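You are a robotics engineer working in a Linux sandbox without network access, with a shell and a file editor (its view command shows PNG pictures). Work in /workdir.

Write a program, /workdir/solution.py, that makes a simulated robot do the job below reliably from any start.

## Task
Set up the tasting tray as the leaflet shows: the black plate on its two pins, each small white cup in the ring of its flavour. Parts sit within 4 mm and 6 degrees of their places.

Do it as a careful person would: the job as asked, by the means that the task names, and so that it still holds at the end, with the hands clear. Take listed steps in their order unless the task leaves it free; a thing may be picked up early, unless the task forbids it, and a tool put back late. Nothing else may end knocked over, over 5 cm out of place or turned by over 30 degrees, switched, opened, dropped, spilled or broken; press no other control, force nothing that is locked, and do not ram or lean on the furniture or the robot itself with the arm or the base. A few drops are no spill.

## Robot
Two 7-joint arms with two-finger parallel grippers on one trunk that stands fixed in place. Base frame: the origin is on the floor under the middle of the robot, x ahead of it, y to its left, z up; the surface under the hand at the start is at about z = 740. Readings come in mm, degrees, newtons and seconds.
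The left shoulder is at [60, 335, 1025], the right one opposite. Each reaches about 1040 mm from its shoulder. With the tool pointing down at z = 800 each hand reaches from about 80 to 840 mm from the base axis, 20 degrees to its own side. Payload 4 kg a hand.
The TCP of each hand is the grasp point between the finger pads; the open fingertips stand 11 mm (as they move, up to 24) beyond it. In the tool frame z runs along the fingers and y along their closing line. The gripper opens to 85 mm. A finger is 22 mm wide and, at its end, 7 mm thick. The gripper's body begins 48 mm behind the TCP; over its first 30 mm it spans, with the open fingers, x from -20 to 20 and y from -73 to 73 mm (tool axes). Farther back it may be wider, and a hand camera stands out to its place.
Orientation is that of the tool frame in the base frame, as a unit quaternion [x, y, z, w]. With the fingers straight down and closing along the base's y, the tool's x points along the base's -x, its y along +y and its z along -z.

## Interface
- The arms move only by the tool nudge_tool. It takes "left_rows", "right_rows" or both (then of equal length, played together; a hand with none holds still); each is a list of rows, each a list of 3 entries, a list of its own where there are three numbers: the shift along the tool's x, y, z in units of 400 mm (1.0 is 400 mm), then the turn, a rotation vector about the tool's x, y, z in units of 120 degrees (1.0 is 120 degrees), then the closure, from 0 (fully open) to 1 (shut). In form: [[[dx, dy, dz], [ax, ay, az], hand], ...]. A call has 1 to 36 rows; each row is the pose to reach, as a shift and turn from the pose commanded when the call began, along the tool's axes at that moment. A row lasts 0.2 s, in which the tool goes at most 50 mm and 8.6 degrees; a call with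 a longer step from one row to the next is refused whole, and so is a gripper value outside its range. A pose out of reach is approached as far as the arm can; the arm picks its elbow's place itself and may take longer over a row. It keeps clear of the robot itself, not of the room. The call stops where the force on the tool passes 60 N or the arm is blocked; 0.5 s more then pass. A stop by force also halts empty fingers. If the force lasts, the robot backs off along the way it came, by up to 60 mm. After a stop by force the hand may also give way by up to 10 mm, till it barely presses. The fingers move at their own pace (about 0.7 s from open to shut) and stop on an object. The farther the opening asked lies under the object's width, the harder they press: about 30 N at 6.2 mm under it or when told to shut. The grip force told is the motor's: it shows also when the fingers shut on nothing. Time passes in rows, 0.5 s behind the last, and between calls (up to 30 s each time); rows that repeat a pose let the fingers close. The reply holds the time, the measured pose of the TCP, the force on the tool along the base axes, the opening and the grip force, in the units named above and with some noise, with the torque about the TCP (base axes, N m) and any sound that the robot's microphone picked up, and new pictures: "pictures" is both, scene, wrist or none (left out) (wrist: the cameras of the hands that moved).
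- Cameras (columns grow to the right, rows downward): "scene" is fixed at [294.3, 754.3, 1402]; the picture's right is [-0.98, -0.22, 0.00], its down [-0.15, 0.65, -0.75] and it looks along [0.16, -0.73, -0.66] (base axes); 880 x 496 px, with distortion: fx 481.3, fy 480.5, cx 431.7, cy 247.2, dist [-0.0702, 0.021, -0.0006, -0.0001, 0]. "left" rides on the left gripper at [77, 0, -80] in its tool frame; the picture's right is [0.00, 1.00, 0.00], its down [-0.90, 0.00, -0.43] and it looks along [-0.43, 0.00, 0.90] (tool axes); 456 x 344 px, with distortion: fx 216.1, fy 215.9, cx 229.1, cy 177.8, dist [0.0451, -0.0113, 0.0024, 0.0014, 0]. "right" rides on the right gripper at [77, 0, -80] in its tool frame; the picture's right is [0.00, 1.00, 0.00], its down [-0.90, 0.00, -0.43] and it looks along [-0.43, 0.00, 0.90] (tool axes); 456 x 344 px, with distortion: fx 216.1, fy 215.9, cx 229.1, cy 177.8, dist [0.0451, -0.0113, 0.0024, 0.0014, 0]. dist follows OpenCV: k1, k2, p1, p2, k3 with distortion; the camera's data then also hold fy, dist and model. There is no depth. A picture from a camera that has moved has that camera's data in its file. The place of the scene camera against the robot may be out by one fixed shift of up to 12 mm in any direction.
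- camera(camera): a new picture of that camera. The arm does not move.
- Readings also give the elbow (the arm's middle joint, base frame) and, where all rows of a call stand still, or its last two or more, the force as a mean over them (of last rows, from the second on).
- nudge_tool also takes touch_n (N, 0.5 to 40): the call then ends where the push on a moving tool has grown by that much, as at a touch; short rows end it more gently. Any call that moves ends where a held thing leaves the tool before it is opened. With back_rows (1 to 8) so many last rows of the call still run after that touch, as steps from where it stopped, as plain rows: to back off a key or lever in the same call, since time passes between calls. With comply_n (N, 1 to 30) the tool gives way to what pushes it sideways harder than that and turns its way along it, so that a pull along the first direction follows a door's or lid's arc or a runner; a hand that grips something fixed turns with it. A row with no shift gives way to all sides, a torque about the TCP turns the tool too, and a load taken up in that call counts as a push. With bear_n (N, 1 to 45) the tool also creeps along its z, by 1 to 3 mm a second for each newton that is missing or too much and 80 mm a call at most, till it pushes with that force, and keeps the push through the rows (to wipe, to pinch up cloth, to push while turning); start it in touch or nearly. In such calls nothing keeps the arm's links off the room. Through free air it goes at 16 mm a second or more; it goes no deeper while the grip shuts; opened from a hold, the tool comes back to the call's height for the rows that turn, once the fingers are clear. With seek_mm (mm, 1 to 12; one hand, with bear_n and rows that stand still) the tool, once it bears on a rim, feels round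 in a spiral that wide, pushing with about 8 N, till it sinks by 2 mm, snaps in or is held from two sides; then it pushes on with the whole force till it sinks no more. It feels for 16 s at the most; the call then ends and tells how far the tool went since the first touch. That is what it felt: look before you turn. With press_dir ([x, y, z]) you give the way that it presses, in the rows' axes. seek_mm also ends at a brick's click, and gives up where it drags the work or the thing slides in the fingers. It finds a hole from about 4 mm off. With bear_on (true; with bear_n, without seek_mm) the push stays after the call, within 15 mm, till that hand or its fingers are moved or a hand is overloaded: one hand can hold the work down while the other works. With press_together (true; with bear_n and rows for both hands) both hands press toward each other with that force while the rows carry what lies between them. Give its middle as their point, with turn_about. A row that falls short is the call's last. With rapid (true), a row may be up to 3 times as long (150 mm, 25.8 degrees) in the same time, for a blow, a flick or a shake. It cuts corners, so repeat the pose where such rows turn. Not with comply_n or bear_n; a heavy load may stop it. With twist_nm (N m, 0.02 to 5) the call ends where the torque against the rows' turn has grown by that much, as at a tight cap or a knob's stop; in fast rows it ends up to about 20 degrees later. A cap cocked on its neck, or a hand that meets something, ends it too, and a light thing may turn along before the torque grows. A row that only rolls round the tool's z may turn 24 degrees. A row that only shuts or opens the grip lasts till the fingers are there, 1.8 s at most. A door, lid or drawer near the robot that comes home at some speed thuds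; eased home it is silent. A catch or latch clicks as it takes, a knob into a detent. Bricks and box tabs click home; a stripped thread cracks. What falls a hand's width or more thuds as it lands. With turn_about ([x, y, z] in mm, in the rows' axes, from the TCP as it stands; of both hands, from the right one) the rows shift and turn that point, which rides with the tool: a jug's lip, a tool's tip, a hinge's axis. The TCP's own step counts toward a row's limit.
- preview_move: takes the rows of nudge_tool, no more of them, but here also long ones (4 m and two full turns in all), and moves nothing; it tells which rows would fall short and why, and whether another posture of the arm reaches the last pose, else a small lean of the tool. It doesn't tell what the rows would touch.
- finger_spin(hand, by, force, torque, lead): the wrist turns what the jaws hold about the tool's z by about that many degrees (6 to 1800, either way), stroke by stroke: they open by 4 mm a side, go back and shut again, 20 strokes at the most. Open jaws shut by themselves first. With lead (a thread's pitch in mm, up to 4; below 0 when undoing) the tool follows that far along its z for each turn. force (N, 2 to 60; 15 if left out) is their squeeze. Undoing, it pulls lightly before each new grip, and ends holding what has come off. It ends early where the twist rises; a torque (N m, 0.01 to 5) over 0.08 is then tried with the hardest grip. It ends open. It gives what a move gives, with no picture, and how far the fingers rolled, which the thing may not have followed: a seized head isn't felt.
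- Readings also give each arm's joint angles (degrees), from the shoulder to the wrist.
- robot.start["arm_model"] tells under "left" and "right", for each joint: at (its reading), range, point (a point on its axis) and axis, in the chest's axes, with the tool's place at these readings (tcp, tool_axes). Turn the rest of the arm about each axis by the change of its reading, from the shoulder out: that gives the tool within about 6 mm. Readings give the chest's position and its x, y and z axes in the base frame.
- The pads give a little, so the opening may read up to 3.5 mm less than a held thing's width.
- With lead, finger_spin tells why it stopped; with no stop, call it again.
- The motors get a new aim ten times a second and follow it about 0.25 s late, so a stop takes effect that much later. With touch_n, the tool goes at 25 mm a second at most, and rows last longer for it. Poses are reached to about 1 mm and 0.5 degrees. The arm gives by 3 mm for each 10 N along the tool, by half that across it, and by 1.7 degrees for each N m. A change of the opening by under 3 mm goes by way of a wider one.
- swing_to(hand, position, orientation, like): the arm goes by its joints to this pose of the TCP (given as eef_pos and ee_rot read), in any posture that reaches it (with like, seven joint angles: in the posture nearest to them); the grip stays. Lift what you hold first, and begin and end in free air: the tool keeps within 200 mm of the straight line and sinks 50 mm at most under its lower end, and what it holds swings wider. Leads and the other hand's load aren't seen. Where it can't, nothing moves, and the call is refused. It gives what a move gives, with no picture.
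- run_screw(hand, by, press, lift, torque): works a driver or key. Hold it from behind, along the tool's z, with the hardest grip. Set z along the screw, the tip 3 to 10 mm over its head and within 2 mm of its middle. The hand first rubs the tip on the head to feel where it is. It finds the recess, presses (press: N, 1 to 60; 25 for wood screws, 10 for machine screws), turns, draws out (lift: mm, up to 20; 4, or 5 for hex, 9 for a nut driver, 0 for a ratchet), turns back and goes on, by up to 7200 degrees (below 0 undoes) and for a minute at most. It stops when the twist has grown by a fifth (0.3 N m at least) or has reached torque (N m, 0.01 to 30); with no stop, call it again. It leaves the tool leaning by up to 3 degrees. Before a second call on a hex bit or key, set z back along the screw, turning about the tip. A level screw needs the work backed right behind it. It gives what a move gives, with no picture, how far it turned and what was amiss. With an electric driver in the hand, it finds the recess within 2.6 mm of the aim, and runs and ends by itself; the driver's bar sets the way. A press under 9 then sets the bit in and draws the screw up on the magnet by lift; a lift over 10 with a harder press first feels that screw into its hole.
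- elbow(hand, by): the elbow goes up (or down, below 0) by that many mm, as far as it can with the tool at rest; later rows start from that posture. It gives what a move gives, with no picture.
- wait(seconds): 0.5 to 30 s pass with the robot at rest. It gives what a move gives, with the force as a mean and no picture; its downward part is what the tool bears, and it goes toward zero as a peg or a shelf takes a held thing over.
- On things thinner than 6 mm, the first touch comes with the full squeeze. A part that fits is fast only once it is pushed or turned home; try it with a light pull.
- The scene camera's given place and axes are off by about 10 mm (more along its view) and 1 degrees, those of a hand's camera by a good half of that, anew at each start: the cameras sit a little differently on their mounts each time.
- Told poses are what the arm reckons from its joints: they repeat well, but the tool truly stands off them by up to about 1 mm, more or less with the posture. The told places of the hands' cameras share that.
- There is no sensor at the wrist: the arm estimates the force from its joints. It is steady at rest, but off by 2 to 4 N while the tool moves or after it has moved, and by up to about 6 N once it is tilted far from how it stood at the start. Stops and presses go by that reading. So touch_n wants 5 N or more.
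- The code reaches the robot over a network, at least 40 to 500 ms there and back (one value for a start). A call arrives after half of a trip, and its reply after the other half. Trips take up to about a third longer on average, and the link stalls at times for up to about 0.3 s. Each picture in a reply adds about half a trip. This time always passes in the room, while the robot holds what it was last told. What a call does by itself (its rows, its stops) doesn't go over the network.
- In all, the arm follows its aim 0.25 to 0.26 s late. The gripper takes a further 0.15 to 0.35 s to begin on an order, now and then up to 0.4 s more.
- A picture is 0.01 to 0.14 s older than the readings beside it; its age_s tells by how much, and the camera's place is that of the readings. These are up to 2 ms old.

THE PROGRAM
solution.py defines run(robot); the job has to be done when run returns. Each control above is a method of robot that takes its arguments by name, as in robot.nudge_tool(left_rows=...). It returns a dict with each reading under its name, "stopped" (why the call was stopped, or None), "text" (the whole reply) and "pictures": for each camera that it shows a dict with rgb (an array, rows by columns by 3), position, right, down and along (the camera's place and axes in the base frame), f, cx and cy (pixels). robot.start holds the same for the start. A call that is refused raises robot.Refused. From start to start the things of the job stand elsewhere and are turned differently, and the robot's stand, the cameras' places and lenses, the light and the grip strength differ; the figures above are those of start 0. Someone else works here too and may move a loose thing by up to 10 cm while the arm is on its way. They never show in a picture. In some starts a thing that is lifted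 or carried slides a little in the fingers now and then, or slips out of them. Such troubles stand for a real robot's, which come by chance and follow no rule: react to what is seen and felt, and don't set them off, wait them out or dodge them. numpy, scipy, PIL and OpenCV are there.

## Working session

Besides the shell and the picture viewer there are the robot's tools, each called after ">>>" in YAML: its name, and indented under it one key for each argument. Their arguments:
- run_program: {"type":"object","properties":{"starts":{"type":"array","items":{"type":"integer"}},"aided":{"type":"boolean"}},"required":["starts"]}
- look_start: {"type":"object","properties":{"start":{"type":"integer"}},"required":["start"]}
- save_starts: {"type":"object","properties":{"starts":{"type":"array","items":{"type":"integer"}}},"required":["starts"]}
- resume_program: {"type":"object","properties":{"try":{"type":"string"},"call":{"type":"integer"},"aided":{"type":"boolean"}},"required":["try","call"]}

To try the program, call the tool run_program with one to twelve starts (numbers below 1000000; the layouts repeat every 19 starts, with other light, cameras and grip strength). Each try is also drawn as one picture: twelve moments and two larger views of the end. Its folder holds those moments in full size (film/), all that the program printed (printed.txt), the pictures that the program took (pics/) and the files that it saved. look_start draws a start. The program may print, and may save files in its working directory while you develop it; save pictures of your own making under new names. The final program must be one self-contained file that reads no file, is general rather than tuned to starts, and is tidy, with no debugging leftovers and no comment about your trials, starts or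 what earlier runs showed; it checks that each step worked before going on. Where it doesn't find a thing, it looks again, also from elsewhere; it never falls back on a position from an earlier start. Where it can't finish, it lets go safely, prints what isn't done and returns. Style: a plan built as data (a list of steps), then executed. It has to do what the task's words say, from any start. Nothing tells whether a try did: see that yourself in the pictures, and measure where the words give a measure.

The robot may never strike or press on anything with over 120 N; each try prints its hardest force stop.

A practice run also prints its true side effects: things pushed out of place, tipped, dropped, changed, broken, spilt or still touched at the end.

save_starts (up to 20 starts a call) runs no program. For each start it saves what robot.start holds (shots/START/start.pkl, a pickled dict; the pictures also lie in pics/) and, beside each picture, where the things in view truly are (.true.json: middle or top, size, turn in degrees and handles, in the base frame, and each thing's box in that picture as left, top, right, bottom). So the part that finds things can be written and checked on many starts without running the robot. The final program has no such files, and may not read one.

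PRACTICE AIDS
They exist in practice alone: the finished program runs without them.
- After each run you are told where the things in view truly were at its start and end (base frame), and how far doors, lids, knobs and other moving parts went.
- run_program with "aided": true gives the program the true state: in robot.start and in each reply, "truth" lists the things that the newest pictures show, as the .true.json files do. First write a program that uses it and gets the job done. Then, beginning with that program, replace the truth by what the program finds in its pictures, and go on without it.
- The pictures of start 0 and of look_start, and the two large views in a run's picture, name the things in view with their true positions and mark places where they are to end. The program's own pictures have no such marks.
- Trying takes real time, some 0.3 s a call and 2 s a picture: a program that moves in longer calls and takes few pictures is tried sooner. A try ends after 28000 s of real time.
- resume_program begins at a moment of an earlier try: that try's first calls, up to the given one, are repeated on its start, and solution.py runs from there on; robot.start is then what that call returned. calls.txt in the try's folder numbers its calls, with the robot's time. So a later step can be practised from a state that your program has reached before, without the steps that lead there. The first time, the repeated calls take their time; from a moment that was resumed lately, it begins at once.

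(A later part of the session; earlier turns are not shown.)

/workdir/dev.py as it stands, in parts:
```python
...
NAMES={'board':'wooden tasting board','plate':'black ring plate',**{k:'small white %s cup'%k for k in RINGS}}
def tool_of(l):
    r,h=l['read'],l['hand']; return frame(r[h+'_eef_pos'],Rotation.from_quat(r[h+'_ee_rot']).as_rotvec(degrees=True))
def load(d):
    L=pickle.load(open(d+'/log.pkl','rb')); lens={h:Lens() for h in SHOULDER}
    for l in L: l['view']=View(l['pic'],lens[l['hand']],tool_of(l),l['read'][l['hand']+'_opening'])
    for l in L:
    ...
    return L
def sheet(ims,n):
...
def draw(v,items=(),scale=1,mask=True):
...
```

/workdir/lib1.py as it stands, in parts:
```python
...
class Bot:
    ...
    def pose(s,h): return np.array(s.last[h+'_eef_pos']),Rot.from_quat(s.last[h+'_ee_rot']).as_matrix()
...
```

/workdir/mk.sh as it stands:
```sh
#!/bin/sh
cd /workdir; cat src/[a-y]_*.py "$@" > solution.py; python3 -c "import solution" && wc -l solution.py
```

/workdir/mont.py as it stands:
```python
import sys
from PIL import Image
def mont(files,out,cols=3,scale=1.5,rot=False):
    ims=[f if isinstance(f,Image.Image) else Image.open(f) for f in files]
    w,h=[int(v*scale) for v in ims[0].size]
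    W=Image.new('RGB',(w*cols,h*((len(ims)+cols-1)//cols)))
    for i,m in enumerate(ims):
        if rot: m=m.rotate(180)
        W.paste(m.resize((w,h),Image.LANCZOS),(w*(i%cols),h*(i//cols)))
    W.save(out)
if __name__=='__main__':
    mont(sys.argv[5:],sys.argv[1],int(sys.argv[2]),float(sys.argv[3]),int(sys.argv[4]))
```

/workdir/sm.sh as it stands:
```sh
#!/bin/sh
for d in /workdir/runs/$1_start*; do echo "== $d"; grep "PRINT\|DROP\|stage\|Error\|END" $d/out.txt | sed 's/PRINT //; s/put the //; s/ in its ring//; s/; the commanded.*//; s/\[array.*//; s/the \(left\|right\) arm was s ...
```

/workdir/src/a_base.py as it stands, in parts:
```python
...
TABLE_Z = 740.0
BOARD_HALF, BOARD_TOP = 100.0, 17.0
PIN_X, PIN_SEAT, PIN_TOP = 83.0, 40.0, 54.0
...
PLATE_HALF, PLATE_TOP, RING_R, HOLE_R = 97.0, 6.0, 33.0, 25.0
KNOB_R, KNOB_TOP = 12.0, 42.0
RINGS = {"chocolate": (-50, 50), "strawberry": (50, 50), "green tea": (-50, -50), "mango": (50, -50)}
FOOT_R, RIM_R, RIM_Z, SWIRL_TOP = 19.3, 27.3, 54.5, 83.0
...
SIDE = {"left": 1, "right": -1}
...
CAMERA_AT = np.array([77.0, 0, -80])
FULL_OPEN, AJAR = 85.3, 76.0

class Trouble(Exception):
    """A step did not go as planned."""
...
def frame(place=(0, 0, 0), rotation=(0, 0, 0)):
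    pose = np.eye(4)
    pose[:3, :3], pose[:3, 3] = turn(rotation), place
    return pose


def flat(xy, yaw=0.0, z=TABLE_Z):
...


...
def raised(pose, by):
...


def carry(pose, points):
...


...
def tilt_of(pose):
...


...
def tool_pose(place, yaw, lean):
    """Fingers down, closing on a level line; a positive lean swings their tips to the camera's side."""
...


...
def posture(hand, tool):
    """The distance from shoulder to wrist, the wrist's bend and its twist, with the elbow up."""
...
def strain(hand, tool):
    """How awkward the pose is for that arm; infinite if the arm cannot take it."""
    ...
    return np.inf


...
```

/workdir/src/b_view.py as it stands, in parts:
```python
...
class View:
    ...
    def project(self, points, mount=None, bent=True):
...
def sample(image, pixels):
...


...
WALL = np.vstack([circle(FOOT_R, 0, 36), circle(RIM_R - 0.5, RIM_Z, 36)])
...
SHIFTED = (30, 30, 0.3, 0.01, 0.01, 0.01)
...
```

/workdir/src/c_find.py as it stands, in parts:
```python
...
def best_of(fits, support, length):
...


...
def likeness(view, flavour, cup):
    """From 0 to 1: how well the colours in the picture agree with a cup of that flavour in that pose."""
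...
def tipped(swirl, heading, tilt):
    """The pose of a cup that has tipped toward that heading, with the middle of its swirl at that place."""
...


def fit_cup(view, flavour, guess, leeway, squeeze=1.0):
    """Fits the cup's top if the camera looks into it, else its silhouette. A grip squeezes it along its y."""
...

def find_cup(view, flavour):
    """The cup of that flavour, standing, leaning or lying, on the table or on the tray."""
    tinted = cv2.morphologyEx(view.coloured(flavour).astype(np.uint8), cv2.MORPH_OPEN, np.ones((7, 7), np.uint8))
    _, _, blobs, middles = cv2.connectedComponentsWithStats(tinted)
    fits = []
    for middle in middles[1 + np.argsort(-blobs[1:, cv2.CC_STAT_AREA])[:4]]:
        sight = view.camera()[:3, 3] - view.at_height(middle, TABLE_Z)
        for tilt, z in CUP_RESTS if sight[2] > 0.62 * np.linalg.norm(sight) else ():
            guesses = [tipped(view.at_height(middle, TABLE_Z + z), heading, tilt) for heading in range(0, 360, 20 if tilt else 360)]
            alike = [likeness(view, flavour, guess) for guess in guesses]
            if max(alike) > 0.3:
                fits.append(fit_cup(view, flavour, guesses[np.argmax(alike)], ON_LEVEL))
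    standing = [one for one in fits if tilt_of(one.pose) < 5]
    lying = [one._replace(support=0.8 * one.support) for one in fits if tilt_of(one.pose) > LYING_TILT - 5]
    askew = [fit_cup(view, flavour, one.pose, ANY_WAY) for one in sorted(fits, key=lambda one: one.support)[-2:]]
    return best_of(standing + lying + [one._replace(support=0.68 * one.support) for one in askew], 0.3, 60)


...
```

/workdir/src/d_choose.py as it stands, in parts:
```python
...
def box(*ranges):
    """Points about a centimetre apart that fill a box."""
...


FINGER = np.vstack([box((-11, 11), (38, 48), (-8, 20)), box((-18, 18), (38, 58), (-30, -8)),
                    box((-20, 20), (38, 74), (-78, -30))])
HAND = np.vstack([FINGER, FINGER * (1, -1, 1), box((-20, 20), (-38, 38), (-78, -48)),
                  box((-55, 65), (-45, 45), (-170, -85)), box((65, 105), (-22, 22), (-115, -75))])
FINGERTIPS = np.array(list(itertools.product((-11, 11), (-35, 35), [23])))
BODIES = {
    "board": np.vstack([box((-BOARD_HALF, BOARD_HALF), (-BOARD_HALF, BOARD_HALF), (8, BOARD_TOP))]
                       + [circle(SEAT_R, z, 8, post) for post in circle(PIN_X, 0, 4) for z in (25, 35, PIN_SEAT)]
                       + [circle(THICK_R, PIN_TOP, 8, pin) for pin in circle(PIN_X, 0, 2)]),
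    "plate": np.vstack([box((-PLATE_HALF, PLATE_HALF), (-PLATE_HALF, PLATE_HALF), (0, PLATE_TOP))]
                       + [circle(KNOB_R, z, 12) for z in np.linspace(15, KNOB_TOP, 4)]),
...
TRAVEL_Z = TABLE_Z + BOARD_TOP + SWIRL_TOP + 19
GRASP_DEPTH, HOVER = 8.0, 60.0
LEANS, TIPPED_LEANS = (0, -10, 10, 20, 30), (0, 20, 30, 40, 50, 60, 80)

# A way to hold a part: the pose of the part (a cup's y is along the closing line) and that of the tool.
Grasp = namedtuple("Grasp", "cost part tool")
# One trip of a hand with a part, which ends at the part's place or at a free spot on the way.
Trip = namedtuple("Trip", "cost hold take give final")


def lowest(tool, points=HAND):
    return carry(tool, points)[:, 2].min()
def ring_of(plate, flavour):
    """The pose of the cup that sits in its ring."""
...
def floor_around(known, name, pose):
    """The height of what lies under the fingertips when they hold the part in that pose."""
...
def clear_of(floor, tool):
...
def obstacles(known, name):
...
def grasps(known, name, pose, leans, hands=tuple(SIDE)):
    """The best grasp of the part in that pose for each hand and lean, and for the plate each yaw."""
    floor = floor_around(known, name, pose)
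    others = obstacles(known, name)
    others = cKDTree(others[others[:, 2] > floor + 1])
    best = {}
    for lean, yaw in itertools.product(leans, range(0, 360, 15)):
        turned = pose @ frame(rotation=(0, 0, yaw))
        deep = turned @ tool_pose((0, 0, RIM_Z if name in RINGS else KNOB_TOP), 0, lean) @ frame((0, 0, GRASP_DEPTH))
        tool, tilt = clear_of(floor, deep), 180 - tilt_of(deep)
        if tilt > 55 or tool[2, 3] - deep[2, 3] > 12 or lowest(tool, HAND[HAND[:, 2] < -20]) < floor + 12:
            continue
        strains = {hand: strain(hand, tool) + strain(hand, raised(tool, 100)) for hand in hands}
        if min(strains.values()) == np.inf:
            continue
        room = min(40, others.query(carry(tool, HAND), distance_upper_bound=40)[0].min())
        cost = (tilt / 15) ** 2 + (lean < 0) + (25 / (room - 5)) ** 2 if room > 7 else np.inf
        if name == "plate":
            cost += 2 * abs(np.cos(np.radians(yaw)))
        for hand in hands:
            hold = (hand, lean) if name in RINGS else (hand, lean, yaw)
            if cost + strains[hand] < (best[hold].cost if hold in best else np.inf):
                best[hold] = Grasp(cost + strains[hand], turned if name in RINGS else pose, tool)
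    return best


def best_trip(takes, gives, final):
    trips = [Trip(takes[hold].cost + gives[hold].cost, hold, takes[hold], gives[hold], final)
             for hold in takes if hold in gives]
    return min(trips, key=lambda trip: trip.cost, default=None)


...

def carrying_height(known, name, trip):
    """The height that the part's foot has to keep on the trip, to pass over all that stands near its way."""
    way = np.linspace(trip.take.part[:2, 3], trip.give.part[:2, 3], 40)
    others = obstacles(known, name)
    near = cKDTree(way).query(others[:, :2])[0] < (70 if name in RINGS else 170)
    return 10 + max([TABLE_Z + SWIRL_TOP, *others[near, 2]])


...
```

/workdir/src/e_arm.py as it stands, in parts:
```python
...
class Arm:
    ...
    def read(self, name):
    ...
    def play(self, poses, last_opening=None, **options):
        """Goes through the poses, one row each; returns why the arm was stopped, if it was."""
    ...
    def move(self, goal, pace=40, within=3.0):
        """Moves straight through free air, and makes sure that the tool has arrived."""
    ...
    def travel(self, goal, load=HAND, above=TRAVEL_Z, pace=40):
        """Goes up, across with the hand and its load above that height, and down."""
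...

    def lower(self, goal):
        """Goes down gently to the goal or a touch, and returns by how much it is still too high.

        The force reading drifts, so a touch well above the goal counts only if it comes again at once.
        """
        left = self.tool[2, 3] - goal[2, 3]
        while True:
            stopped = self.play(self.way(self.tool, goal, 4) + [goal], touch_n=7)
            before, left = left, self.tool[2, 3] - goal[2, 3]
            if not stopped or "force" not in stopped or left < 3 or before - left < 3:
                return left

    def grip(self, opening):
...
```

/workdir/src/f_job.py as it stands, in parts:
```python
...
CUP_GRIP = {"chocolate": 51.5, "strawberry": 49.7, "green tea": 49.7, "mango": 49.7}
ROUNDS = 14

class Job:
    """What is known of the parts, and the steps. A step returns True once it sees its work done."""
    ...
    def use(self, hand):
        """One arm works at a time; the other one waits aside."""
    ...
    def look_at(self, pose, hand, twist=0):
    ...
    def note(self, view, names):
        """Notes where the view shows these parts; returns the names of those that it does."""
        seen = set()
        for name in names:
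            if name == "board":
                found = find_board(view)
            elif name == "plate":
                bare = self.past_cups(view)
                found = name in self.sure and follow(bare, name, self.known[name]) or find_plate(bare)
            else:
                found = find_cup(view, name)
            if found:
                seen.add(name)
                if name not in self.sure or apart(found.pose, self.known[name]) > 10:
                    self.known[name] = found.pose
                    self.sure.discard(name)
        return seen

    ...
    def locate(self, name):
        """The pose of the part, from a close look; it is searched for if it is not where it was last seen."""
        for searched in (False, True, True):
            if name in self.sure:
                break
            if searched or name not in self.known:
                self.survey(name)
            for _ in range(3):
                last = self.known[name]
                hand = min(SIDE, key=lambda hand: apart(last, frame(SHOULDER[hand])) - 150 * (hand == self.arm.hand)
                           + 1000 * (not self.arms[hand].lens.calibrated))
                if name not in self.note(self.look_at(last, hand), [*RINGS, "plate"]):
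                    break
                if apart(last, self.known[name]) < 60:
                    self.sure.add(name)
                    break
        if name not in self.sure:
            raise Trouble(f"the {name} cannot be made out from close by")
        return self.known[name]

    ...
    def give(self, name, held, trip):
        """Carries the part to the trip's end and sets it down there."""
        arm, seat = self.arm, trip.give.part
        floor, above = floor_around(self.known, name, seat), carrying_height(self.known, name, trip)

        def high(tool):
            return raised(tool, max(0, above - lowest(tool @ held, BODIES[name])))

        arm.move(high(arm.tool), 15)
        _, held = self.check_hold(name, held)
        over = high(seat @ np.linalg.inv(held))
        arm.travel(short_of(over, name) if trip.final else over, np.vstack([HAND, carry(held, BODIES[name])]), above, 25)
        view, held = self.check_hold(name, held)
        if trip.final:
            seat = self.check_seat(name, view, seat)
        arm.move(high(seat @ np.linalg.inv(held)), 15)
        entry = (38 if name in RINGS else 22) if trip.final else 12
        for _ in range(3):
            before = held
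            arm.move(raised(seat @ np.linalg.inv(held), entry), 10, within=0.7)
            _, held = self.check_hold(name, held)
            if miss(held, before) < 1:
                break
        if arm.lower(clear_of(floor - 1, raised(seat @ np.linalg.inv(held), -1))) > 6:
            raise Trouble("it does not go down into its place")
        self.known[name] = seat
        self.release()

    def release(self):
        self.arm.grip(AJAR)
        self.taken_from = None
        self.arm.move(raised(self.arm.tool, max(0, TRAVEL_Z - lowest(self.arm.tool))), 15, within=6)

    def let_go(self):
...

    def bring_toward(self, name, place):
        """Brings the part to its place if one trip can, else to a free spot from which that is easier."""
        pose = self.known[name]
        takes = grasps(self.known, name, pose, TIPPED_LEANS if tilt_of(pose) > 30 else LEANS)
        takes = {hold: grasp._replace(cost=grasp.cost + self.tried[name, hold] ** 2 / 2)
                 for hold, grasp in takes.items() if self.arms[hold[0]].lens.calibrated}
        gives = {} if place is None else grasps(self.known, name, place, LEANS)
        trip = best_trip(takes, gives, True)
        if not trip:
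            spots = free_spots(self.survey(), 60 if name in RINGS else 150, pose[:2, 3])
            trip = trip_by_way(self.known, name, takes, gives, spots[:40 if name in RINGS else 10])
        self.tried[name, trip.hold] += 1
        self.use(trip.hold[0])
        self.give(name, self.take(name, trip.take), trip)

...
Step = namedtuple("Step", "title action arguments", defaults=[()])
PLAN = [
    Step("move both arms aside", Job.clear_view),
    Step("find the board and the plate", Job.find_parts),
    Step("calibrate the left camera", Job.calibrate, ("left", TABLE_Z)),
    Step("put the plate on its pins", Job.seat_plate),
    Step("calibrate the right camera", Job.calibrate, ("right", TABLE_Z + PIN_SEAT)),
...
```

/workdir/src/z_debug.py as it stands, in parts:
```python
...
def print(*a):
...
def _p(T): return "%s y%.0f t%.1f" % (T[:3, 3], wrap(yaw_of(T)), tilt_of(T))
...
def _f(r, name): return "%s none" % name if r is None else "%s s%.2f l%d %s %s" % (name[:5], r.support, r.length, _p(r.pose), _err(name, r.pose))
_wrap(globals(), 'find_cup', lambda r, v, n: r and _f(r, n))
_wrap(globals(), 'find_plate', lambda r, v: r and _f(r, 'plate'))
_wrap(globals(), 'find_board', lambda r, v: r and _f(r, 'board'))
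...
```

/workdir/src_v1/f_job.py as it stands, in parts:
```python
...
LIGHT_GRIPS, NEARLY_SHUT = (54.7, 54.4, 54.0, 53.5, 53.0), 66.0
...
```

View /workdir/o.png

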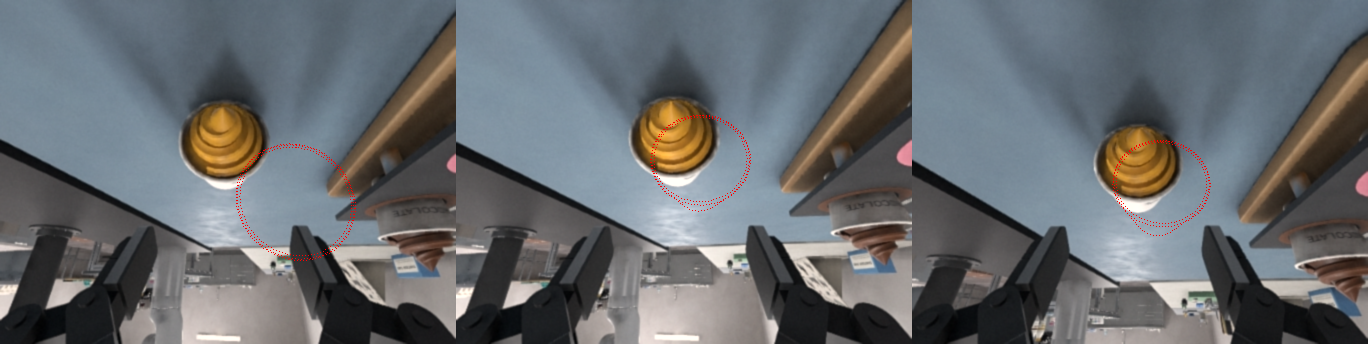

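```bash
cd /workdir; cat > t.py <<'E'
from dev import *
for d in ('036_start6','040_start6','040_start12','040_start2'):
    L=load('runs/'+d); last={}
    for i,l in enumerate(L):
        for n in RINGS:
            t=l['truth'].get(NAMES[n])
            if not t or t['tilt']<60: continue
            v=l['view']
            if 'look_at' in l['tag']:
                f=find_cup(v,n)
                if f: last[n]=f.pose; print(d,i,'look %.2f'%f.support,carry(f.pose,(0,0,41))-t['centre'])
            elif 'take' in l['tag'] and n in last:
                p=last[n]; f=fit_cup(v,n,p,SHIFTED); T=tool_of(l)
                print('   ',i,'fit %.2f'%f.support,f.pose[:3,3]-p[:3,3],'like',np.array([likeness(v,n,frame(s*T[:3,1])@p) for s in (0,4,-4,8,-8,15)]))
E
python3 t.py
```

```text
036_start6 30 look 0.49 [ 0.08  2.15 -0.56]
036_start6 31 look 0.47 [ 0.11  0.49 -0.56]
    36 fit 0.52 [-0.12 -0.68  0.25] like [0.7  0.67 0.68 0.58 0.58 0.44]
    37 fit 0.25 [-0.68  1.37  0.26] like [0.68 0.66 0.69 0.59 0.62 0.49]
040_start6 42 look 0.49 [ 0.53 -0.53 -0.56]
    47 fit 0.43 [0.84 0.41 0.02] like [0.82 0.77 0.7  0.6  0.55 0.4 ]
    48 fit 0.30 [ 1.7  -0.81  0.07] like [0.7  0.69 0.65 0.58 0.54 0.44]
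040_start6 52 look 0.48 [ 0.6   1.48 -0.56]
    57 fit 0.45 [-0.4  -0.91  0.19] like [0.7  0.71 0.68 0.6  0.57 0.45]
    58 fit 0.25 [-0.98  0.69  0.12] like [0.66 0.67 0.64 0.61 0.57 0.51]
040_start6 73 look 0.54 [-0.24 -0.57 -0.56]
    78 fit 0.37 [-2.03 -1.89  0.05] like [0.69 0.69 0.68 0.58 0.57 0.43]
    79 fit 0.37 [-0.57 -1.6   0.36] like [0.66 0.66 0.65 0.59 0.59 0.5 ]
040_start12 59 look 0.34 [-6.16  1.45 23.33]
040_start12 60 look 0.42 [ 0.23  0.25 -0.56]
    65 fit 0.74 [-0.41 -0.28  0.3 ] like [0.75 0.71 0.7  0.58 0.58 0.42]
    66 fit 0.33 [ 1.11 -0.1   0.31] like [0.72 0.7  0.62 0.61 0.54 0.49]
040_start12 72 look 0.39 [-0.74 -0.57 15.05]
040_start12 73 look 0.39 [-3.67 -2.18 -0.56]
    78 fit 0.48 [ 2.43 -0.59  0.18] like [0.73 0.75 0.61 0.66 0.51 0.48]
040_start12 79 look 0.37 [ 0.81 -1.24 17.52]
    84 fit 0.03 [-0.8   2.76 -0.  ] like [0.4  0.39 0.4  0.36 0.38 0.28]
040_start12 85 look 0.41 [-1.95 -1.65 -0.56]
    90 fit 0.35 [ 0.79 -3.06  0.03] like [0.75 0.74 0.64 0.63 0.53 0.45]
    91 fit 0.22 [ 1.   -1.28  0.22] like [0.67 0.64 0.58 0.56 0.51 0.44]
040_start12 94 look 0.40 [ 0.5   2.63 -0.56]
    99 fit 0.74 [-1.14 -1.87  0.31] like [0.74 0.72 0.7  0.6  0.57 0.44]
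    100 fit 0.43 [-1.74 -2.82  0.83] like [0.68 0.66 0.64 0.57 0.55 0.46]
040_start2 42 look 0.42 [ 0.21  2.33 -0.56]
040_start2 43 look 0.52 [-1.07  0.45 -0.56]
    48 fit 0.40 [-0.68  0.53  0.02] like [0.77 0.68 0.73 0.54 0.58 0.37]
    49 fit 0.26 [-1.99  0.96  0.13] like [0.66 0.64 0.64 0.55 0.56 0.44]
040_start2 51 look 0.59 [ 0.83 -0.12 -0.56]
040_start2 52 look 0.52 [ 0.37  0.45 -0.56]
040_start2 57 look 0.46 [-0.78 -1.11 -0.56]
040_start2 75 look 0.55 [ 0.31  0.44 -0.56]
040_start2 93 look 0.54 [ 0.4   0.27 -0.56]
```

```bash
cd /workdir; cat > ed.py <<'E'
def sub(f,a,b):
    f='/workdir/src/'+f; s=open(f).read(); assert s.count(a)==1,(f,a,s.count(a)); open(f,'w').write(s.replace(a,b))
E
python3 - <<'E'
from ed import sub
sub('c_find.py','''def find_cup(view, flavour):
    """The cup of that flavour, standing, leaning or lying, on the table or on the tray."""
''','''def at_rest(cup, plate):
    """A cup that does not touch the table has to be on the tray."""
    if abs(lowest(cup, WALL) - TABLE_Z) < 4:
        return True
    return plate is not None and np.abs(carry(np.linalg.inv(plate) @ cup, (0, 0, RIM_Z / 2))[:2]).max() < BOARD_HALF + 10


def find_cup(view, flavour, plate):
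    """The cup of that flavour, standing, leaning or lying, on the table or on the tray."""
''')
sub('c_find.py','''    return best_of(standing + lying + [one._replace(support=0.68 * one.support) for one in askew], 0.3, 60)
''','''    fits = standing + lying + [one._replace(support=0.68 * one.support) for one in askew]
    return best_of([one for one in fits if at_rest(one.pose, plate)], 0.27, 60)
''')
sub('f_job.py','found = find_cup(view, name)','found = find_cup(view, name, self.known.get("plate"))')
sub('f_job.py','''self.note(self.look_at(last, hand), [*RINGS, "plate"])''','''self.note(self.look_at(last, hand), ["plate", *RINGS])''')
sub('d_choose.py','''FINGERTIPS =''','''SHUT_HAND = HAND - np.outer(np.sign(HAND[:, 1]) * (HAND[:, 2] > -25), (0, (AJAR - NEARLY_SHUT) / 2, 0))
FINGERTIPS =''')
sub('a_base.py','FULL_OPEN, AJAR = 85.3, 76.0','FULL_OPEN, AJAR, NEARLY_SHUT = 85.3, 76.0, 12.0')
sub('d_choose.py','''Trip = namedtuple("Trip", "cost hold take give final")
''','''Trip = namedtuple("Trip", "cost hold take give final")
# A level stroke of the shut fingers, from one pose of the tool to another.
Push = namedtuple("Push", "cost hand start end")
''')
sub('d_choose.py','''def carrying_height(known, name, trip):''','''def best_push(known, name):
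    """A short push on its foot or wall that brings a tipped cup out from among other things."""
    pose = known[name]
    body, floor = carry(pose, BODIES[name]), floor_around(known, name, pose)
    others = obstacles(known, name)
    cup, others = cKDTree(body), cKDTree(others[others[:, 2] > floor + 1])
    pushes = []
    for heading, height, facing in itertools.product(range(0, 360, 15), (0, 15, 30), (0, 180)):
        way = flat((0, 0), heading)[:3, 0]
        start = clear_of(floor + 3, tool_pose((*carry(pose, (0, 0, height))[:2], floor), heading + facing, 0))
        while cup.query(carry(start, SHUT_HAND))[0].min() < 9:
            start = frame(4 * way) @ start
        stroke = [frame(length * way) @ start for length in (0, 20, 40, 60)]
        if way @ pose[:3, 2] < -0.4 or min(others.query(carry(tool, SHUT_HAND))[0].min() for tool in stroke) < 6:
            continue
        freedom = np.minimum(others.query(body + 50 * way)[0], 80).mean()
        pushes += [Push(strain(hand, start) + strain(hand, stroke[-1]) - freedom - height / 6, hand, start, stroke[-1])
                   for hand in SIDE]
    push = min(pushes, key=lambda push: push.cost, default=None)
    if not push or push.cost == np.inf:
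        raise Trouble("no finger can get at it where it is")
    return push


def out_from_under(known, name):
    """The shift that draws a cup on the table out from under the plate's edge."""
    if floor_around(known, name, known[name]) > TABLE_Z:
        return np.eye(4)
    body = carry(np.linalg.inv(known["plate"]) @ known[name], BODIES[name])[:, :2]
    away = body.mean(axis=0) / np.abs(body.mean(axis=0)).max()
    return frame(max(0, PLATE_HALF + 10 - np.abs(body).max(axis=1).min()) * known["plate"][:3, :2] @ away)


def carrying_height(known, name, trip):''')
sub('f_job.py','''        arm.move(high(arm.tool), 15)
''','''        arm.move(out_from_under(self.known, name) @ arm.tool, 5)
        arm.move(high(arm.tool), 15)
''')
sub('f_job.py','''    def bring_toward(self, name, place):''','''    def push_clear(self, name):
        push = best_push(self.known, name)
        arm = self.use(push.hand)
        self.sure.discard(name)
        arm.asked = NEARLY_SHUT
        arm.travel(raised(push.start, HOVER))
        if arm.lower(push.start) < 3:
            arm.play(arm.way(arm.tool, push.end, 4), touch_n=10)
        arm.rise()
        arm.grip(AJAR)

    def bring_toward(self, name, place):''')
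sub('f_job.py','''        gives = {} if place is None''','''        if not takes and name in RINGS and tilt_of(pose) > 30:
            return self.push_clear(name)
        gives = {} if place is None''')
sub('f_job.py','''        self.arm.move(raised(self.arm.tool, max(0, TRAVEL_Z - lowest(self.arm.tool))), 15, within=6)
''','''        self.arm.rise()
''')
sub('e_arm.py','''    def lower(self, goal):''','''    def rise(self):
        self.move(raised(self.tool, max(0, TRAVEL_Z - lowest(self.tool))), 15, within=6)

    def lower(self, goal):''')
sub('f_job.py','ROUNDS = 14','ROUNDS = 18')
sub('z_debug.py',"lambda r, v, n: r and _f(r, n))\n_wrap(globals(), 'find_plate'","lambda r, v, n, p: r and _f(r, n))\n_wrap(globals(), 'best_push', lambda r, k, n: 'stage PUSH %s %s -> %s' % (r.hand, _p(r.start), _p(r.end)))\n_wrap(globals(), 'find_plate'")
E
cat > exp/res.py <<'E'

PLAN[2]=Step("calibrate the left camera", Job.calibrate, ("left", TABLE_Z+PIN_SEAT))
E
cat > t.py <<'E'
from dev import *
import time
rng=np.random.default_rng(0); c=Counter()
for i in range(60):
    b=flat((rng.uniform(450,680),rng.uniform(50,250)),rng.uniform(0,360)); known={'board':b,'plate':raised(b,40)}
    for n in list(RINGS)[:rng.integers(0,4)]: known[n]=ring_of(known['plate'],n)
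    a=rng.uniform(0,2*np.pi); h=rng.uniform(0,360); g=rng.uniform(-2,25)
    for r in range(260,100,-1):
        p=tipped((b[0,3]+r*np.cos(a),b[1,3]+r*np.sin(a),769),h,81)
        if np.abs(carry(np.linalg.inv(b)@p,WALL)[:,:2]).max(1).min()<100+g: break
    known['mango']=p; t=time.time()
    if grasps(known,'mango',p,TIPPED_LEANS): c['grasp']+=1; continue
    try: q=best_push(known,'mango'); c['push']+=1
    except Trouble: c['none']+=1; print(p[:3,3],round(g))
print(c,time.time()-t)
E
python3 t.py; echo 'del PLAN[6:-1]' > exp/c1.py; ./mk.sh src/z_debug.py exp/res.py exp/c1.py; for s in 2 4 9; do tail -1 runs/040_start$s/calls.txt; done
```

```text
[806.84 -44.98 759.03] 24
[743.36  20.65 759.03] 17
Counter({'push': 34, 'grasp': 24, 'none': 2}) 4.274130821228027
1204 solution.py
307 740.4 s nudge_tool
335 785.6 s nudge_tool
222 658.1 s nudge_tool
```

```bash
cd /workdir; python3 -c "
from ed import sub
sub('d_choose.py','start = frame(4 * way) @ start','start = frame(-4 * way) @ start')"; python3 t.py; ./mk.sh src/z_debug.py exp/res.py exp/c1.py
```

```text
[806.84 -44.98 759.03] 24
[787.44  92.38 759.03] 16
[446.75 288.02 759.03] 9
[743.36  20.65 759.03] 17
Counter({'push': 32, 'grasp': 24, 'none': 4}) 3.087923526763916
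1204 solution.py
```

>>> resume_program:
  try: "040_start9"
  call: 222
  aided: true

```text
start 9: the program ran to its end; ended at 899 s after 73 calls; force stops 0; side effects: none; picture: runs/041_start9/film.png
truly, at the start (base frame, mm): wooden tasting board middle [461.0, 255.0, 767.0], turned 4.0 degrees; black ring plate middle [533.0, 529.0, 761.0], turned -46.0 degrees; small white chocolate cup middle [781.0, -76.0, 779.0], turned 175.0 degrees; small white strawberry cup middle [425.0, 1.0, 780.0], turned -69.0 degrees; small white green tea cup middle [736.0, 179.0, 781.0], turned -168.0 degrees; small white mango cup middle [566.0, 71.0, 782.0], turned 50.0 degrees
truly, at the end (base frame, mm): wooden tasting board middle [461.0, 255.0, 767.0], turned 4.0 degrees; black ring plate middle [461.0, 256.0, 801.0], turned 3.0 degrees; small white chocolate cup middle [597.0, 153.0, 765.0], turned -180.0 degrees; small white strawberry cup middle [425.0, 1.0, 780.0], turned -69.0 degrees; small white green tea cup middle [736.0, 179.0, 781.0], turned -168.0 degrees; small white mango cup middle [566.0, 71.0, 782.0], turned 50.0 degrees; black draw lever middle [604.0, -660.0, 812.0], turned -90.0 degrees; steel draw valve middle [540.0, -660.0, 770.0], turned -90.0 degrees; cream draw lever middle [604.0, -720.0, 812.0], turned -90.0 degrees; steel draw valve middle [540.0, -720.0, 770.0], turned -90.0 degrees; green drying board middle [540.0, -720.0, 750.0], turned -90.0 degrees; brown draw lever middle [604.0, -780.0, 812.0], turned -90.0 degrees; steel draw valve middle [540.0, -780.0, 770.0], turned -90.0 degrees
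put the chocolate cup in its ring: no finger can get at it where it is
put the chocolate cup in its ring: no finger can get at it where it is
put the chocolate cup in its ring: no finger can get at it where it is
put the chocolate cup in its ring: no finger can get at it where it is
put the chocolate cup in its ring: no finger can get at it where it is
put the chocolate cup in its ring: no finger can get at it where it is
put the chocolate cup in its ring: no finger can get at it where it is
put the chocolate cup in its ring: no finger can get at it where it is
put the chocolate cup in its ring: no finger can get at it where it is
put the chocolate cup in its ring: no finger can get at it where it is
put the chocolate cup in its ring: no finger can get at it where it is
put the chocolate cup in its ring: no finger can get at it where it is
put the chocolate cup in its ring: no finger can get at it where it is
put the chocolate cup in its ring: no finger can get at it where it is
put the chocolate cup in its ring: no finger can get at it where it is
put the chocolate cup in its ring: no finger can get at it where it is
put the chocolate cup in its ring: no finger can get at it where it is
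put the chocolate cup in its ring: no finger can get at it where it is
Not done: put the chocolate cup in its ring
```

>>> resume_program:
  try: "040_start4"
  call: 335
  aided: true

```text
start 4: the program ran to its end; ended at 1043 s after 77 calls; force stops 0; side effects: none; picture: runs/042_start4/film.png
truly, at the start (base frame, mm): wooden tasting board middle [680.0, 81.0, 767.0], turned -128.0 degrees; black ring plate middle [818.0, 386.0, 761.0], turned 57.0 degrees; small white chocolate cup middle [604.0, -379.0, 779.0], turned -134.0 degrees; small white strawberry cup middle [781.0, -363.0, 780.0], turned -161.0 degrees; small white green tea cup middle [754.0, -217.0, 781.0], turned 40.0 degrees; small white mango cup middle [536.0, -170.0, 782.0], turned -154.0 degrees
truly, at the end (base frame, mm): wooden tasting board middle [680.0, 81.0, 767.0], turned -128.0 degrees; black ring plate middle [681.0, 80.0, 801.0], turned -128.0 degrees; small white chocolate cup middle [758.0, -77.0, 765.0], turned -163.0 degrees; small white strawberry cup middle [781.0, -363.0, 780.0], turned -161.0 degrees; small white green tea cup middle [754.0, -217.0, 781.0], turned 40.0 degrees; small white mango cup middle [536.0, -170.0, 782.0], turned -154.0 degrees
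put the chocolate cup in its ring: no finger can get at it where it is
put the chocolate cup in its ring: no finger can get at it where it is
put the chocolate cup in its ring: no finger can get at it where it is
put the chocolate cup in its ring: no finger can get at it where it is
put the chocolate cup in its ring: no finger can get at it where it is
put the chocolate cup in its ring: no finger can get at it where it is
put the chocolate cup in its ring: no finger can get at it where it is
put the chocolate cup in its ring: no finger can get at it where it is
put the chocolate cup in its ring: no finger can get at it where it is
put the chocolate cup in its ring: no finger can get at it where it is
put the chocolate cup in its ring: no finger can get at it where it is
put the chocolate cup in its ring: no finger can get at it where it is
put the chocolate cup in its ring: no finger can get at it where it is
put the chocolate cup in its ring: no finger can get at it where it is
put the chocolate cup in its ring: no finger can get at it where it is
put the chocolate cup in its ring: no finger can get at it where it is
put the chocolate cup in its ring: no finger can get at it where it is
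Not done: put the chocolate cup in its ring
```

```bash
cd /workdir; echo 'del PLAN[8:-1]' > exp/c3.py; ./mk.sh src/z_debug.py exp/res.py exp/c3.py
```

```text
1204 solution.py
```

>>> resume_program:
  try: "040_start2"
  call: 307
  aided: true

```text
start 2: the program ran to its end; ended at 1091 s after 96 calls; force stops 0; side effects: none; picture: runs/043_start2/film.png
truly, at the start (base frame, mm): wooden tasting board middle [546.0, 241.0, 767.0], turned -11.0 degrees; black ring plate middle [651.0, 521.0, 761.0], turned -2.0 degrees; small white chocolate cup middle [752.0, -187.0, 779.0], turned 154.0 degrees; small white strawberry cup middle [592.0, 10.0, 780.0], turned -3.0 degrees; small white green tea cup middle [769.0, 39.0, 781.0], turned -104.0 degrees; small white mango cup middle [768.0, 236.0, 782.0], turned 134.0 degrees
truly, at the end (base frame, mm): wooden tasting board middle [546.0, 241.0, 767.0], turned -11.0 degrees; black ring plate middle [546.0, 241.0, 801.0], turned -12.0 degrees; small white chocolate cup middle [506.0, 300.0, 795.0], turned -137.0 degrees; small white strawberry cup middle [604.0, 280.0, 796.0], turned 16.0 degrees; small white green tea cup middle [725.0, 242.0, 766.0], turned 41.0 degrees; black draw lever middle [654.0, -710.0, 812.0], turned -90.0 degrees; steel draw valve middle [590.0, -710.0, 770.0], turned -90.0 degrees; cream draw lever middle [654.0, -770.0, 812.0], turned -90.0 degrees; steel draw valve middle [590.0, -770.0, 770.0], turned -90.0 degrees
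put the green tea cup in its ring: no finger can get at it where it is
put the green tea cup in its ring: no finger can get at it where it is
put the green tea cup in its ring: no finger can get at it where it is
put the green tea cup in its ring: no finger can get at it where it is
put the green tea cup in its ring: no finger can get at it where it is
put the green tea cup in its ring: no finger can get at it where it is
put the green tea cup in its ring: no finger can get at it where it is
put the green tea cup in its ring: no finger can get at it where it is
put the green tea cup in its ring: no finger can get at it where it is
put the green tea cup in its ring: no finger can get at it where it is
put the green tea cup in its ring: no finger can get at it where it is
put the green tea cup in its ring: no finger can get at it where it is
put the green tea cup in its ring: no finger can get at it where it is
put the green tea cup in its ring: no finger can get at it where it is
put the green tea cup in its ring: no finger can get at it where it is
Not done: put the green tea cup in its ring
```

```bash
cd /workdir; ./sm.sh 041; ./sm.sh 042; ./sm.sh 043
```

```text
== /workdir/runs/041_start9
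     18 chocolate cup: no finger can get at it where it is
      1 Not done: chocolate cup
      1 END cpu 91 
== /workdir/runs/042_start4
      1    best_push stage PUSH right [655.9 -72.8 768. ] y150 t180.0 -> [ 707.8 -102.8  768. ] y150 t180.0
     17 chocolate cup: no finger can get at it where it is
      1 Not done: chocolate cup
      1 END cpu 119 
== /workdir/runs/043_start2
      1    best_push stage PUSH left [640.8 102.3 768. ] y-150 t180.0 -> [692.8 132.3 768. ] y-150 t180.0
      1    best_push stage PUSH left [718.1 103.7 768. ] y90 t180.0 -> [718.1 163.7 768. ] y90 t180.0
      1    best_push stage PUSH left [698.2 151.1 768. ] y-135 t180.0 -> [740.6 193.5 768. ] y-135 t180.0
     15 green tea cup: no finger can get at it where it is
      1 Not done: green tea cup
      1 END cpu 154 
```

```bash
cd /workdir; cat > t.py <<'E'
from dev import *
ims=[];K=[]
for d,n in (('041_start9','chocolate'),('042_start4','chocolate'),('043_start2','green tea')):
    L=load('runs/'+d); last=None
    for i,l in enumerate(L[:-1]):
        k=L[i+1]['known']
        if 'locate' in l['tag'] and n in k and np.linalg.norm(l['view'].project(k[n][:3,3])-(229,125))<70:
            c=l['truth'][NAMES[n]]['centre']
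            if last is None or np.linalg.norm(np.subtract(c,last))>5:
                last=c; v=l['view']; K.append((n,L[min(i+3,len(L)-1)]['known']|{n:k[n]}))
                xy=np.array(c[:2])+np.moveaxis(150-np.indices((300,300)),0,-1)
                ims.append(sample(draw(v,mask=False),v.project(np.dstack([xy,np.full((300,300),775)]))).astype(np.uint8))
sheet(ims,4); pickle.dump(K,open('hard.pkl','wb')); print(len(K))
E
python3 t.py
```

```text
7
```

View /workdir/o.png

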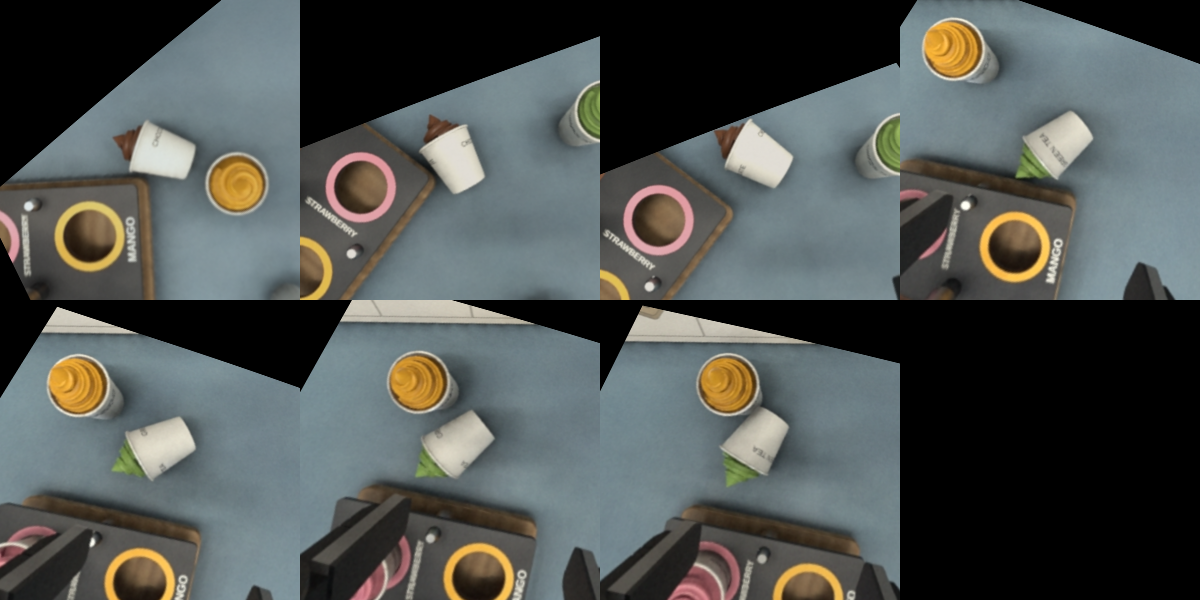

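```bash
cd /workdir; python3 - <<'E'
from ed import sub
s=open('src/d_choose.py').read()
a=s.index('FINGER = np.vstack'); b=s.index('FINGERTIPS =')
s=s[:a]+'''def hand_points(opening):
    inner = opening / 2
    finger = np.vstack([box((-11, 11), (inner, inner + 10), (-8, 20)), box((-18, 18), (inner, inner + 20), (-30, -8)),
                        box((-20, 20), (inner, inner + 36), (-48, -30))])
    return np.vstack([finger, finger * (1, -1, 1), box((-20, 20), (-74, 74), (-78, -48)),
                      box((-55, 65), (-45, 45), (-170, -85)), box((65, 105), (-22, 22), (-115, -75))])


HANDS = {opening: hand_points(opening) for opening in (AJAR, NARROW, NEARLY_SHUT)}
HAND = HANDS[AJAR]
'''+s[b:]
a=s.index('    for lean, yaw in itertools.product(leans'); b=s.index('def best_trip')
s=s[:a]+'''    grips = [(AJAR, GRASP_DEPTH, 0)] + ([(NARROW, GRASP_DEPTH, 3), (NARROW, -8, 8)] if tilt_of(pose) > 30 else [])
    for lean, yaw, (opening, depth, risk) in itertools.product(leans, range(0, 360, 15), grips):
        turned = pose @ frame(rotation=(0, 0, yaw))
        deep = turned @ tool_pose((0, 0, RIM_Z if name in RINGS else KNOB_TOP), 0, lean) @ frame((0, 0, depth))
        tool, tilt = clear_of(floor, deep), 180 - tilt_of(deep)
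        if tilt > 55 or tool[2, 3] - deep[2, 3] > min(12, depth + 11) or lowest(tool, HAND[HAND[:, 2] < -20]) < floor + 12:
            continue
        strains = {hand: strain(hand, tool) + strain(hand, raised(tool, 100)) for hand in hands}
        if min(strains.values()) == np.inf:
            continue
        room = min(40, others.query(carry(tool, HANDS[opening]), distance_upper_bound=40)[0].min())
        cost = risk + (tilt / 15) ** 2 + (lean < 0) + (25 / (room - 5)) ** 2 if room > 7 else np.inf
        if name == "plate":
            cost += 2 * abs(np.cos(np.radians(yaw)))
        for hand in hands:
            hold = (hand, lean) if name in RINGS else (hand, lean, yaw)
            if cost + strains[hand] < (best[hold].cost if hold in best else np.inf):
                best[hold] = Grasp(cost + strains[hand], turned if name in RINGS else pose, tool, opening)
    return best


'''+s[b:]
s=s.replace('SHUT_HAND','HANDS[NEARLY_SHUT]')
open('src/d_choose.py','w').write(s)
sub('d_choose.py','''# A way to hold a part: the pose of the part (a cup's y is along the closing line) and that of the tool.
Grasp = namedtuple("Grasp", "cost part tool")''','''# A way to hold a part: its pose (a cup's y is along the closing line), the tool's, and the opening to come in with.
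Grasp = namedtuple("Grasp", "cost part tool opening")''')
sub('a_base.py','FULL_OPEN, AJAR, NEARLY_SHUT = 85.3, 76.0, 12.0','FULL_OPEN, AJAR, NARROW, NEARLY_SHUT = 85.3, 76.0, 62.0, 12.0')
sub('d_choose.py','''        freedom = np.minimum(others.query(body + 50 * way)[0], 80).mean()
''','''        freedom = others.query(body + 40 * way)[0]
        freedom = freedom.min() + freedom.mean() / 4
''')
sub('d_choose.py','(0, 20, 30, 40, 50, 60, 80)','(0, 20, 30, 40, 50, 60, 80, 100, -80)')
E
cat > t.py <<'E'
from dev import *
import time
for n,k in pickle.load(open('hard.pkl','rb')):
    t=time.time(); g=grasps(k,n,k[n],TIPPED_LEANS); print(k[n][:3,3],round(tilt_of(k[n])),{h:(round(x.cost),x.opening) for h,x in g.items()},'%.1f'%(time.time()-t))
    try: q=best_push(k,n); print('   push',q.hand,q.start[:2,3],q.end[:2,3]-q.start[:2,3],round(q.cost))
    except Trouble: pass
print({a:b[:3,3] for a,b in k.items()})
E
python3 t.py
```

```text
[584.42 114.09 759.03] 81 {} 0.1
[690.52 -92.84 759.03] 81 {} 0.1
   push right [655.88 -72.84] [ 51.96 -30.  ] -54
[ 740.33 -112.3   759.03] 81 {} 0.1
[702.07 120.78 759.03] 81 {('left', 80): (102, 62.0), ('left', -80): (101, 62.0)} 0.1
   push left [646.77 107.13] [42.43 42.43] -52
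[732.23 141.62 759.03] 81 {('left', 80): (21, 62.0), ('left', -80): (21, 62.0)} 0.1
   push left [718.14 103.69] [ 0. 60.] -48
[732.16 185.   759.03] 81 {} 0.1
   push left [713.29 147.84] [ 0. 60.] -33
[760.22 220.89 759.03] 81 {('left', -80): (36, 62.0)} 0.1
{'green tea': array([760.22, 220.89, 759.03]), 'chocolate': array([506.77, 301.23, 757.  ]), 'strawberry': array([604.77, 280.26, 757.  ]), 'mango': array([784.83, 257.51, 740.  ]), 'board': array([546.12, 241.72, 740.  ]), 'plate': array([546.12, 241.72, 780.  ])}
```

```bash
cd /workdir; cat > t.py <<'E'
from dev import *
for n,k in pickle.load(open('hard.pkl','rb'))[:3]:
    pose=k[n]; print({a:b[:3,3].round() for a,b in k.items()}); O=obstacles(k,n); tr=cKDTree(O); R=[]
    for lean,yaw,depth in itertools.product((60,80,100,110,-60,-80,-100,-110),range(0,360,15),(8,-8)):
        deep=pose@frame(rotation=(0,0,yaw))@tool_pose((0,0,RIM_Z),0,lean)@frame((0,0,depth)); tool=clear_of(740,deep); tilt=180-tilt_of(deep)
        if tilt>40 or tool[2,3]-deep[2,3]>min(12,depth+11): continue
        d,i=tr.query(carry(tool,HANDS[NARROW])); j=d.argmin()
        R.append((round(d[j],1),lean,yaw,depth,round(tool[2,3]-deep[2,3]),HANDS[NARROW][j],O[i[j]].round(),[np.round(posture(h,raised(tool,100))) for h in SIDE],round(lowest(tool, HAND[HAND[:, 2] < -20]))))
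    for r in sorted(R,key=lambda r:-r[0])[:6]: print(*r)
E
python3 t.py | sed 's/array//g'
```

```text
{'strawberry': ([424.,   1., 740.]), 'mango': ([566.,  70., 740.]), 'green tea': ([736., 171., 740.]), 'chocolate': ([584., 114., 759.]), 'board': ([460., 255., 740.]), 'plate': ([460., 255., 780.])}
3.2 110 195 -8 1 [-11.   -41.     1.33] [563. 164. 780.] [([670.,  93., 105.]), ([666.,  62.,  54.])] 772
3.1 100 180 -8 0 [  0. -51.  -8.] [551. 175. 780.] [([593.,  66., 109.]), ([664.,  57.,  39.])] 797
3.1 -100 0 -8 0 [ 0. 51. -8.] [551. 175. 780.] [([593.,  66., -71.]), ([ 664.,   57., -141.])] 797
3.0 80 180 -8 0 [ -9. -51.  -8.] [551. 175. 786.] [([589.,  62.,  88.]), ([759., 103.,  29.])] 805
3.0 -80 0 -8 0 [ 9. 51. -8.] [551. 175. 786.] [([589.,  62., -92.]), ([ 759.,  103., -151.])] 805
2.8 100 195 -8 1 [-11.   -41.     1.33] [563. 164. 780.] [([668.,  91., 100.]), ([710.,  79.,  43.])] 778
{'mango': ([ 537., -174.,  740.]), 'board': ([681.,  80., 740.]), 'chocolate': ([691., -93., 759.]), 'strawberry': ([ 786., -376.,  740.]), 'green tea': ([ 756., -218.,  740.]), 'plate': ([678.,  79., 780.])}
4.5 100 195 -8 1 [  0.   -41.    10.67] [718. -30. 780.] [([828., 106.,  64.]), ([659.,  59.,  26.])] 778
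4.5 -100 15 -8 1 [ 0.   41.   10.67] [718. -30. 780.] [([ 828.,  106., -116.]), ([ 659.,   59., -154.])] 778
3.6 110 195 -8 1 [  0.   -41.    10.67] [718. -30. 780.] [([805., 102.,  65.]), ([607.,  41.,  39.])] 772
3.6 -110 15 -8 1 [ 0.   41.   10.67] [718. -30. 780.] [([ 805.,  102., -115.]), ([ 607.,   41., -141.])] 772
3.3 80 195 -8 0 [-11.   -41.     1.33] [711. -39. 786.] [([875., 113.,  63.]), ([766., 106.,  13.])] 785
3.3 -80 15 -8 0 [11.   41.    1.33] [711. -39. 786.] [([ 875.,  113., -117.]), ([ 766.,  106., -167.])] 785
{'mango': ([ 537., -174.,  740.]), 'board': ([681.,  80., 740.]), 'chocolate': ([ 740., -112.,  759.]), 'strawberry': ([ 786., -376.,  740.]), 'green tea': ([ 756., -218.,  740.]), 'plate': ([681.,  80., 780.])}
15.2 100 195 -8 1 [-11. -41.  20.] [715. -41. 757.] [([910., 115.,  93.]), ([755.,  99.,  47.])] 778
14.1 110 195 -8 1 [-11. -41.  20.] [715. -41. 757.] [([912., 116.,  92.]), ([719.,  81.,  57.])] 772
13.9 80 195 -8 0 [ 11. -41.  20.] [722. -32. 757.] [([904., 114.,  94.]), ([830., 112.,  45.])] 785
13.9 -80 15 -8 0 [-11.  41.  20.] [722. -32. 757.] [([904., 114., -86.]), ([ 830.,  112., -135.])] 785
9.6 -100 15 -8 1 [105. -22. -75.] [ 742. -195.  795.] [([910., 115., -87.]), ([ 755.,   99., -133.])] 778
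7.5 60 195 -8 1 [ 18. -51.  -8.] [728. -20. 786.] [([895., 113.,  95.]), ([899., 123.,  47.])] 777
```

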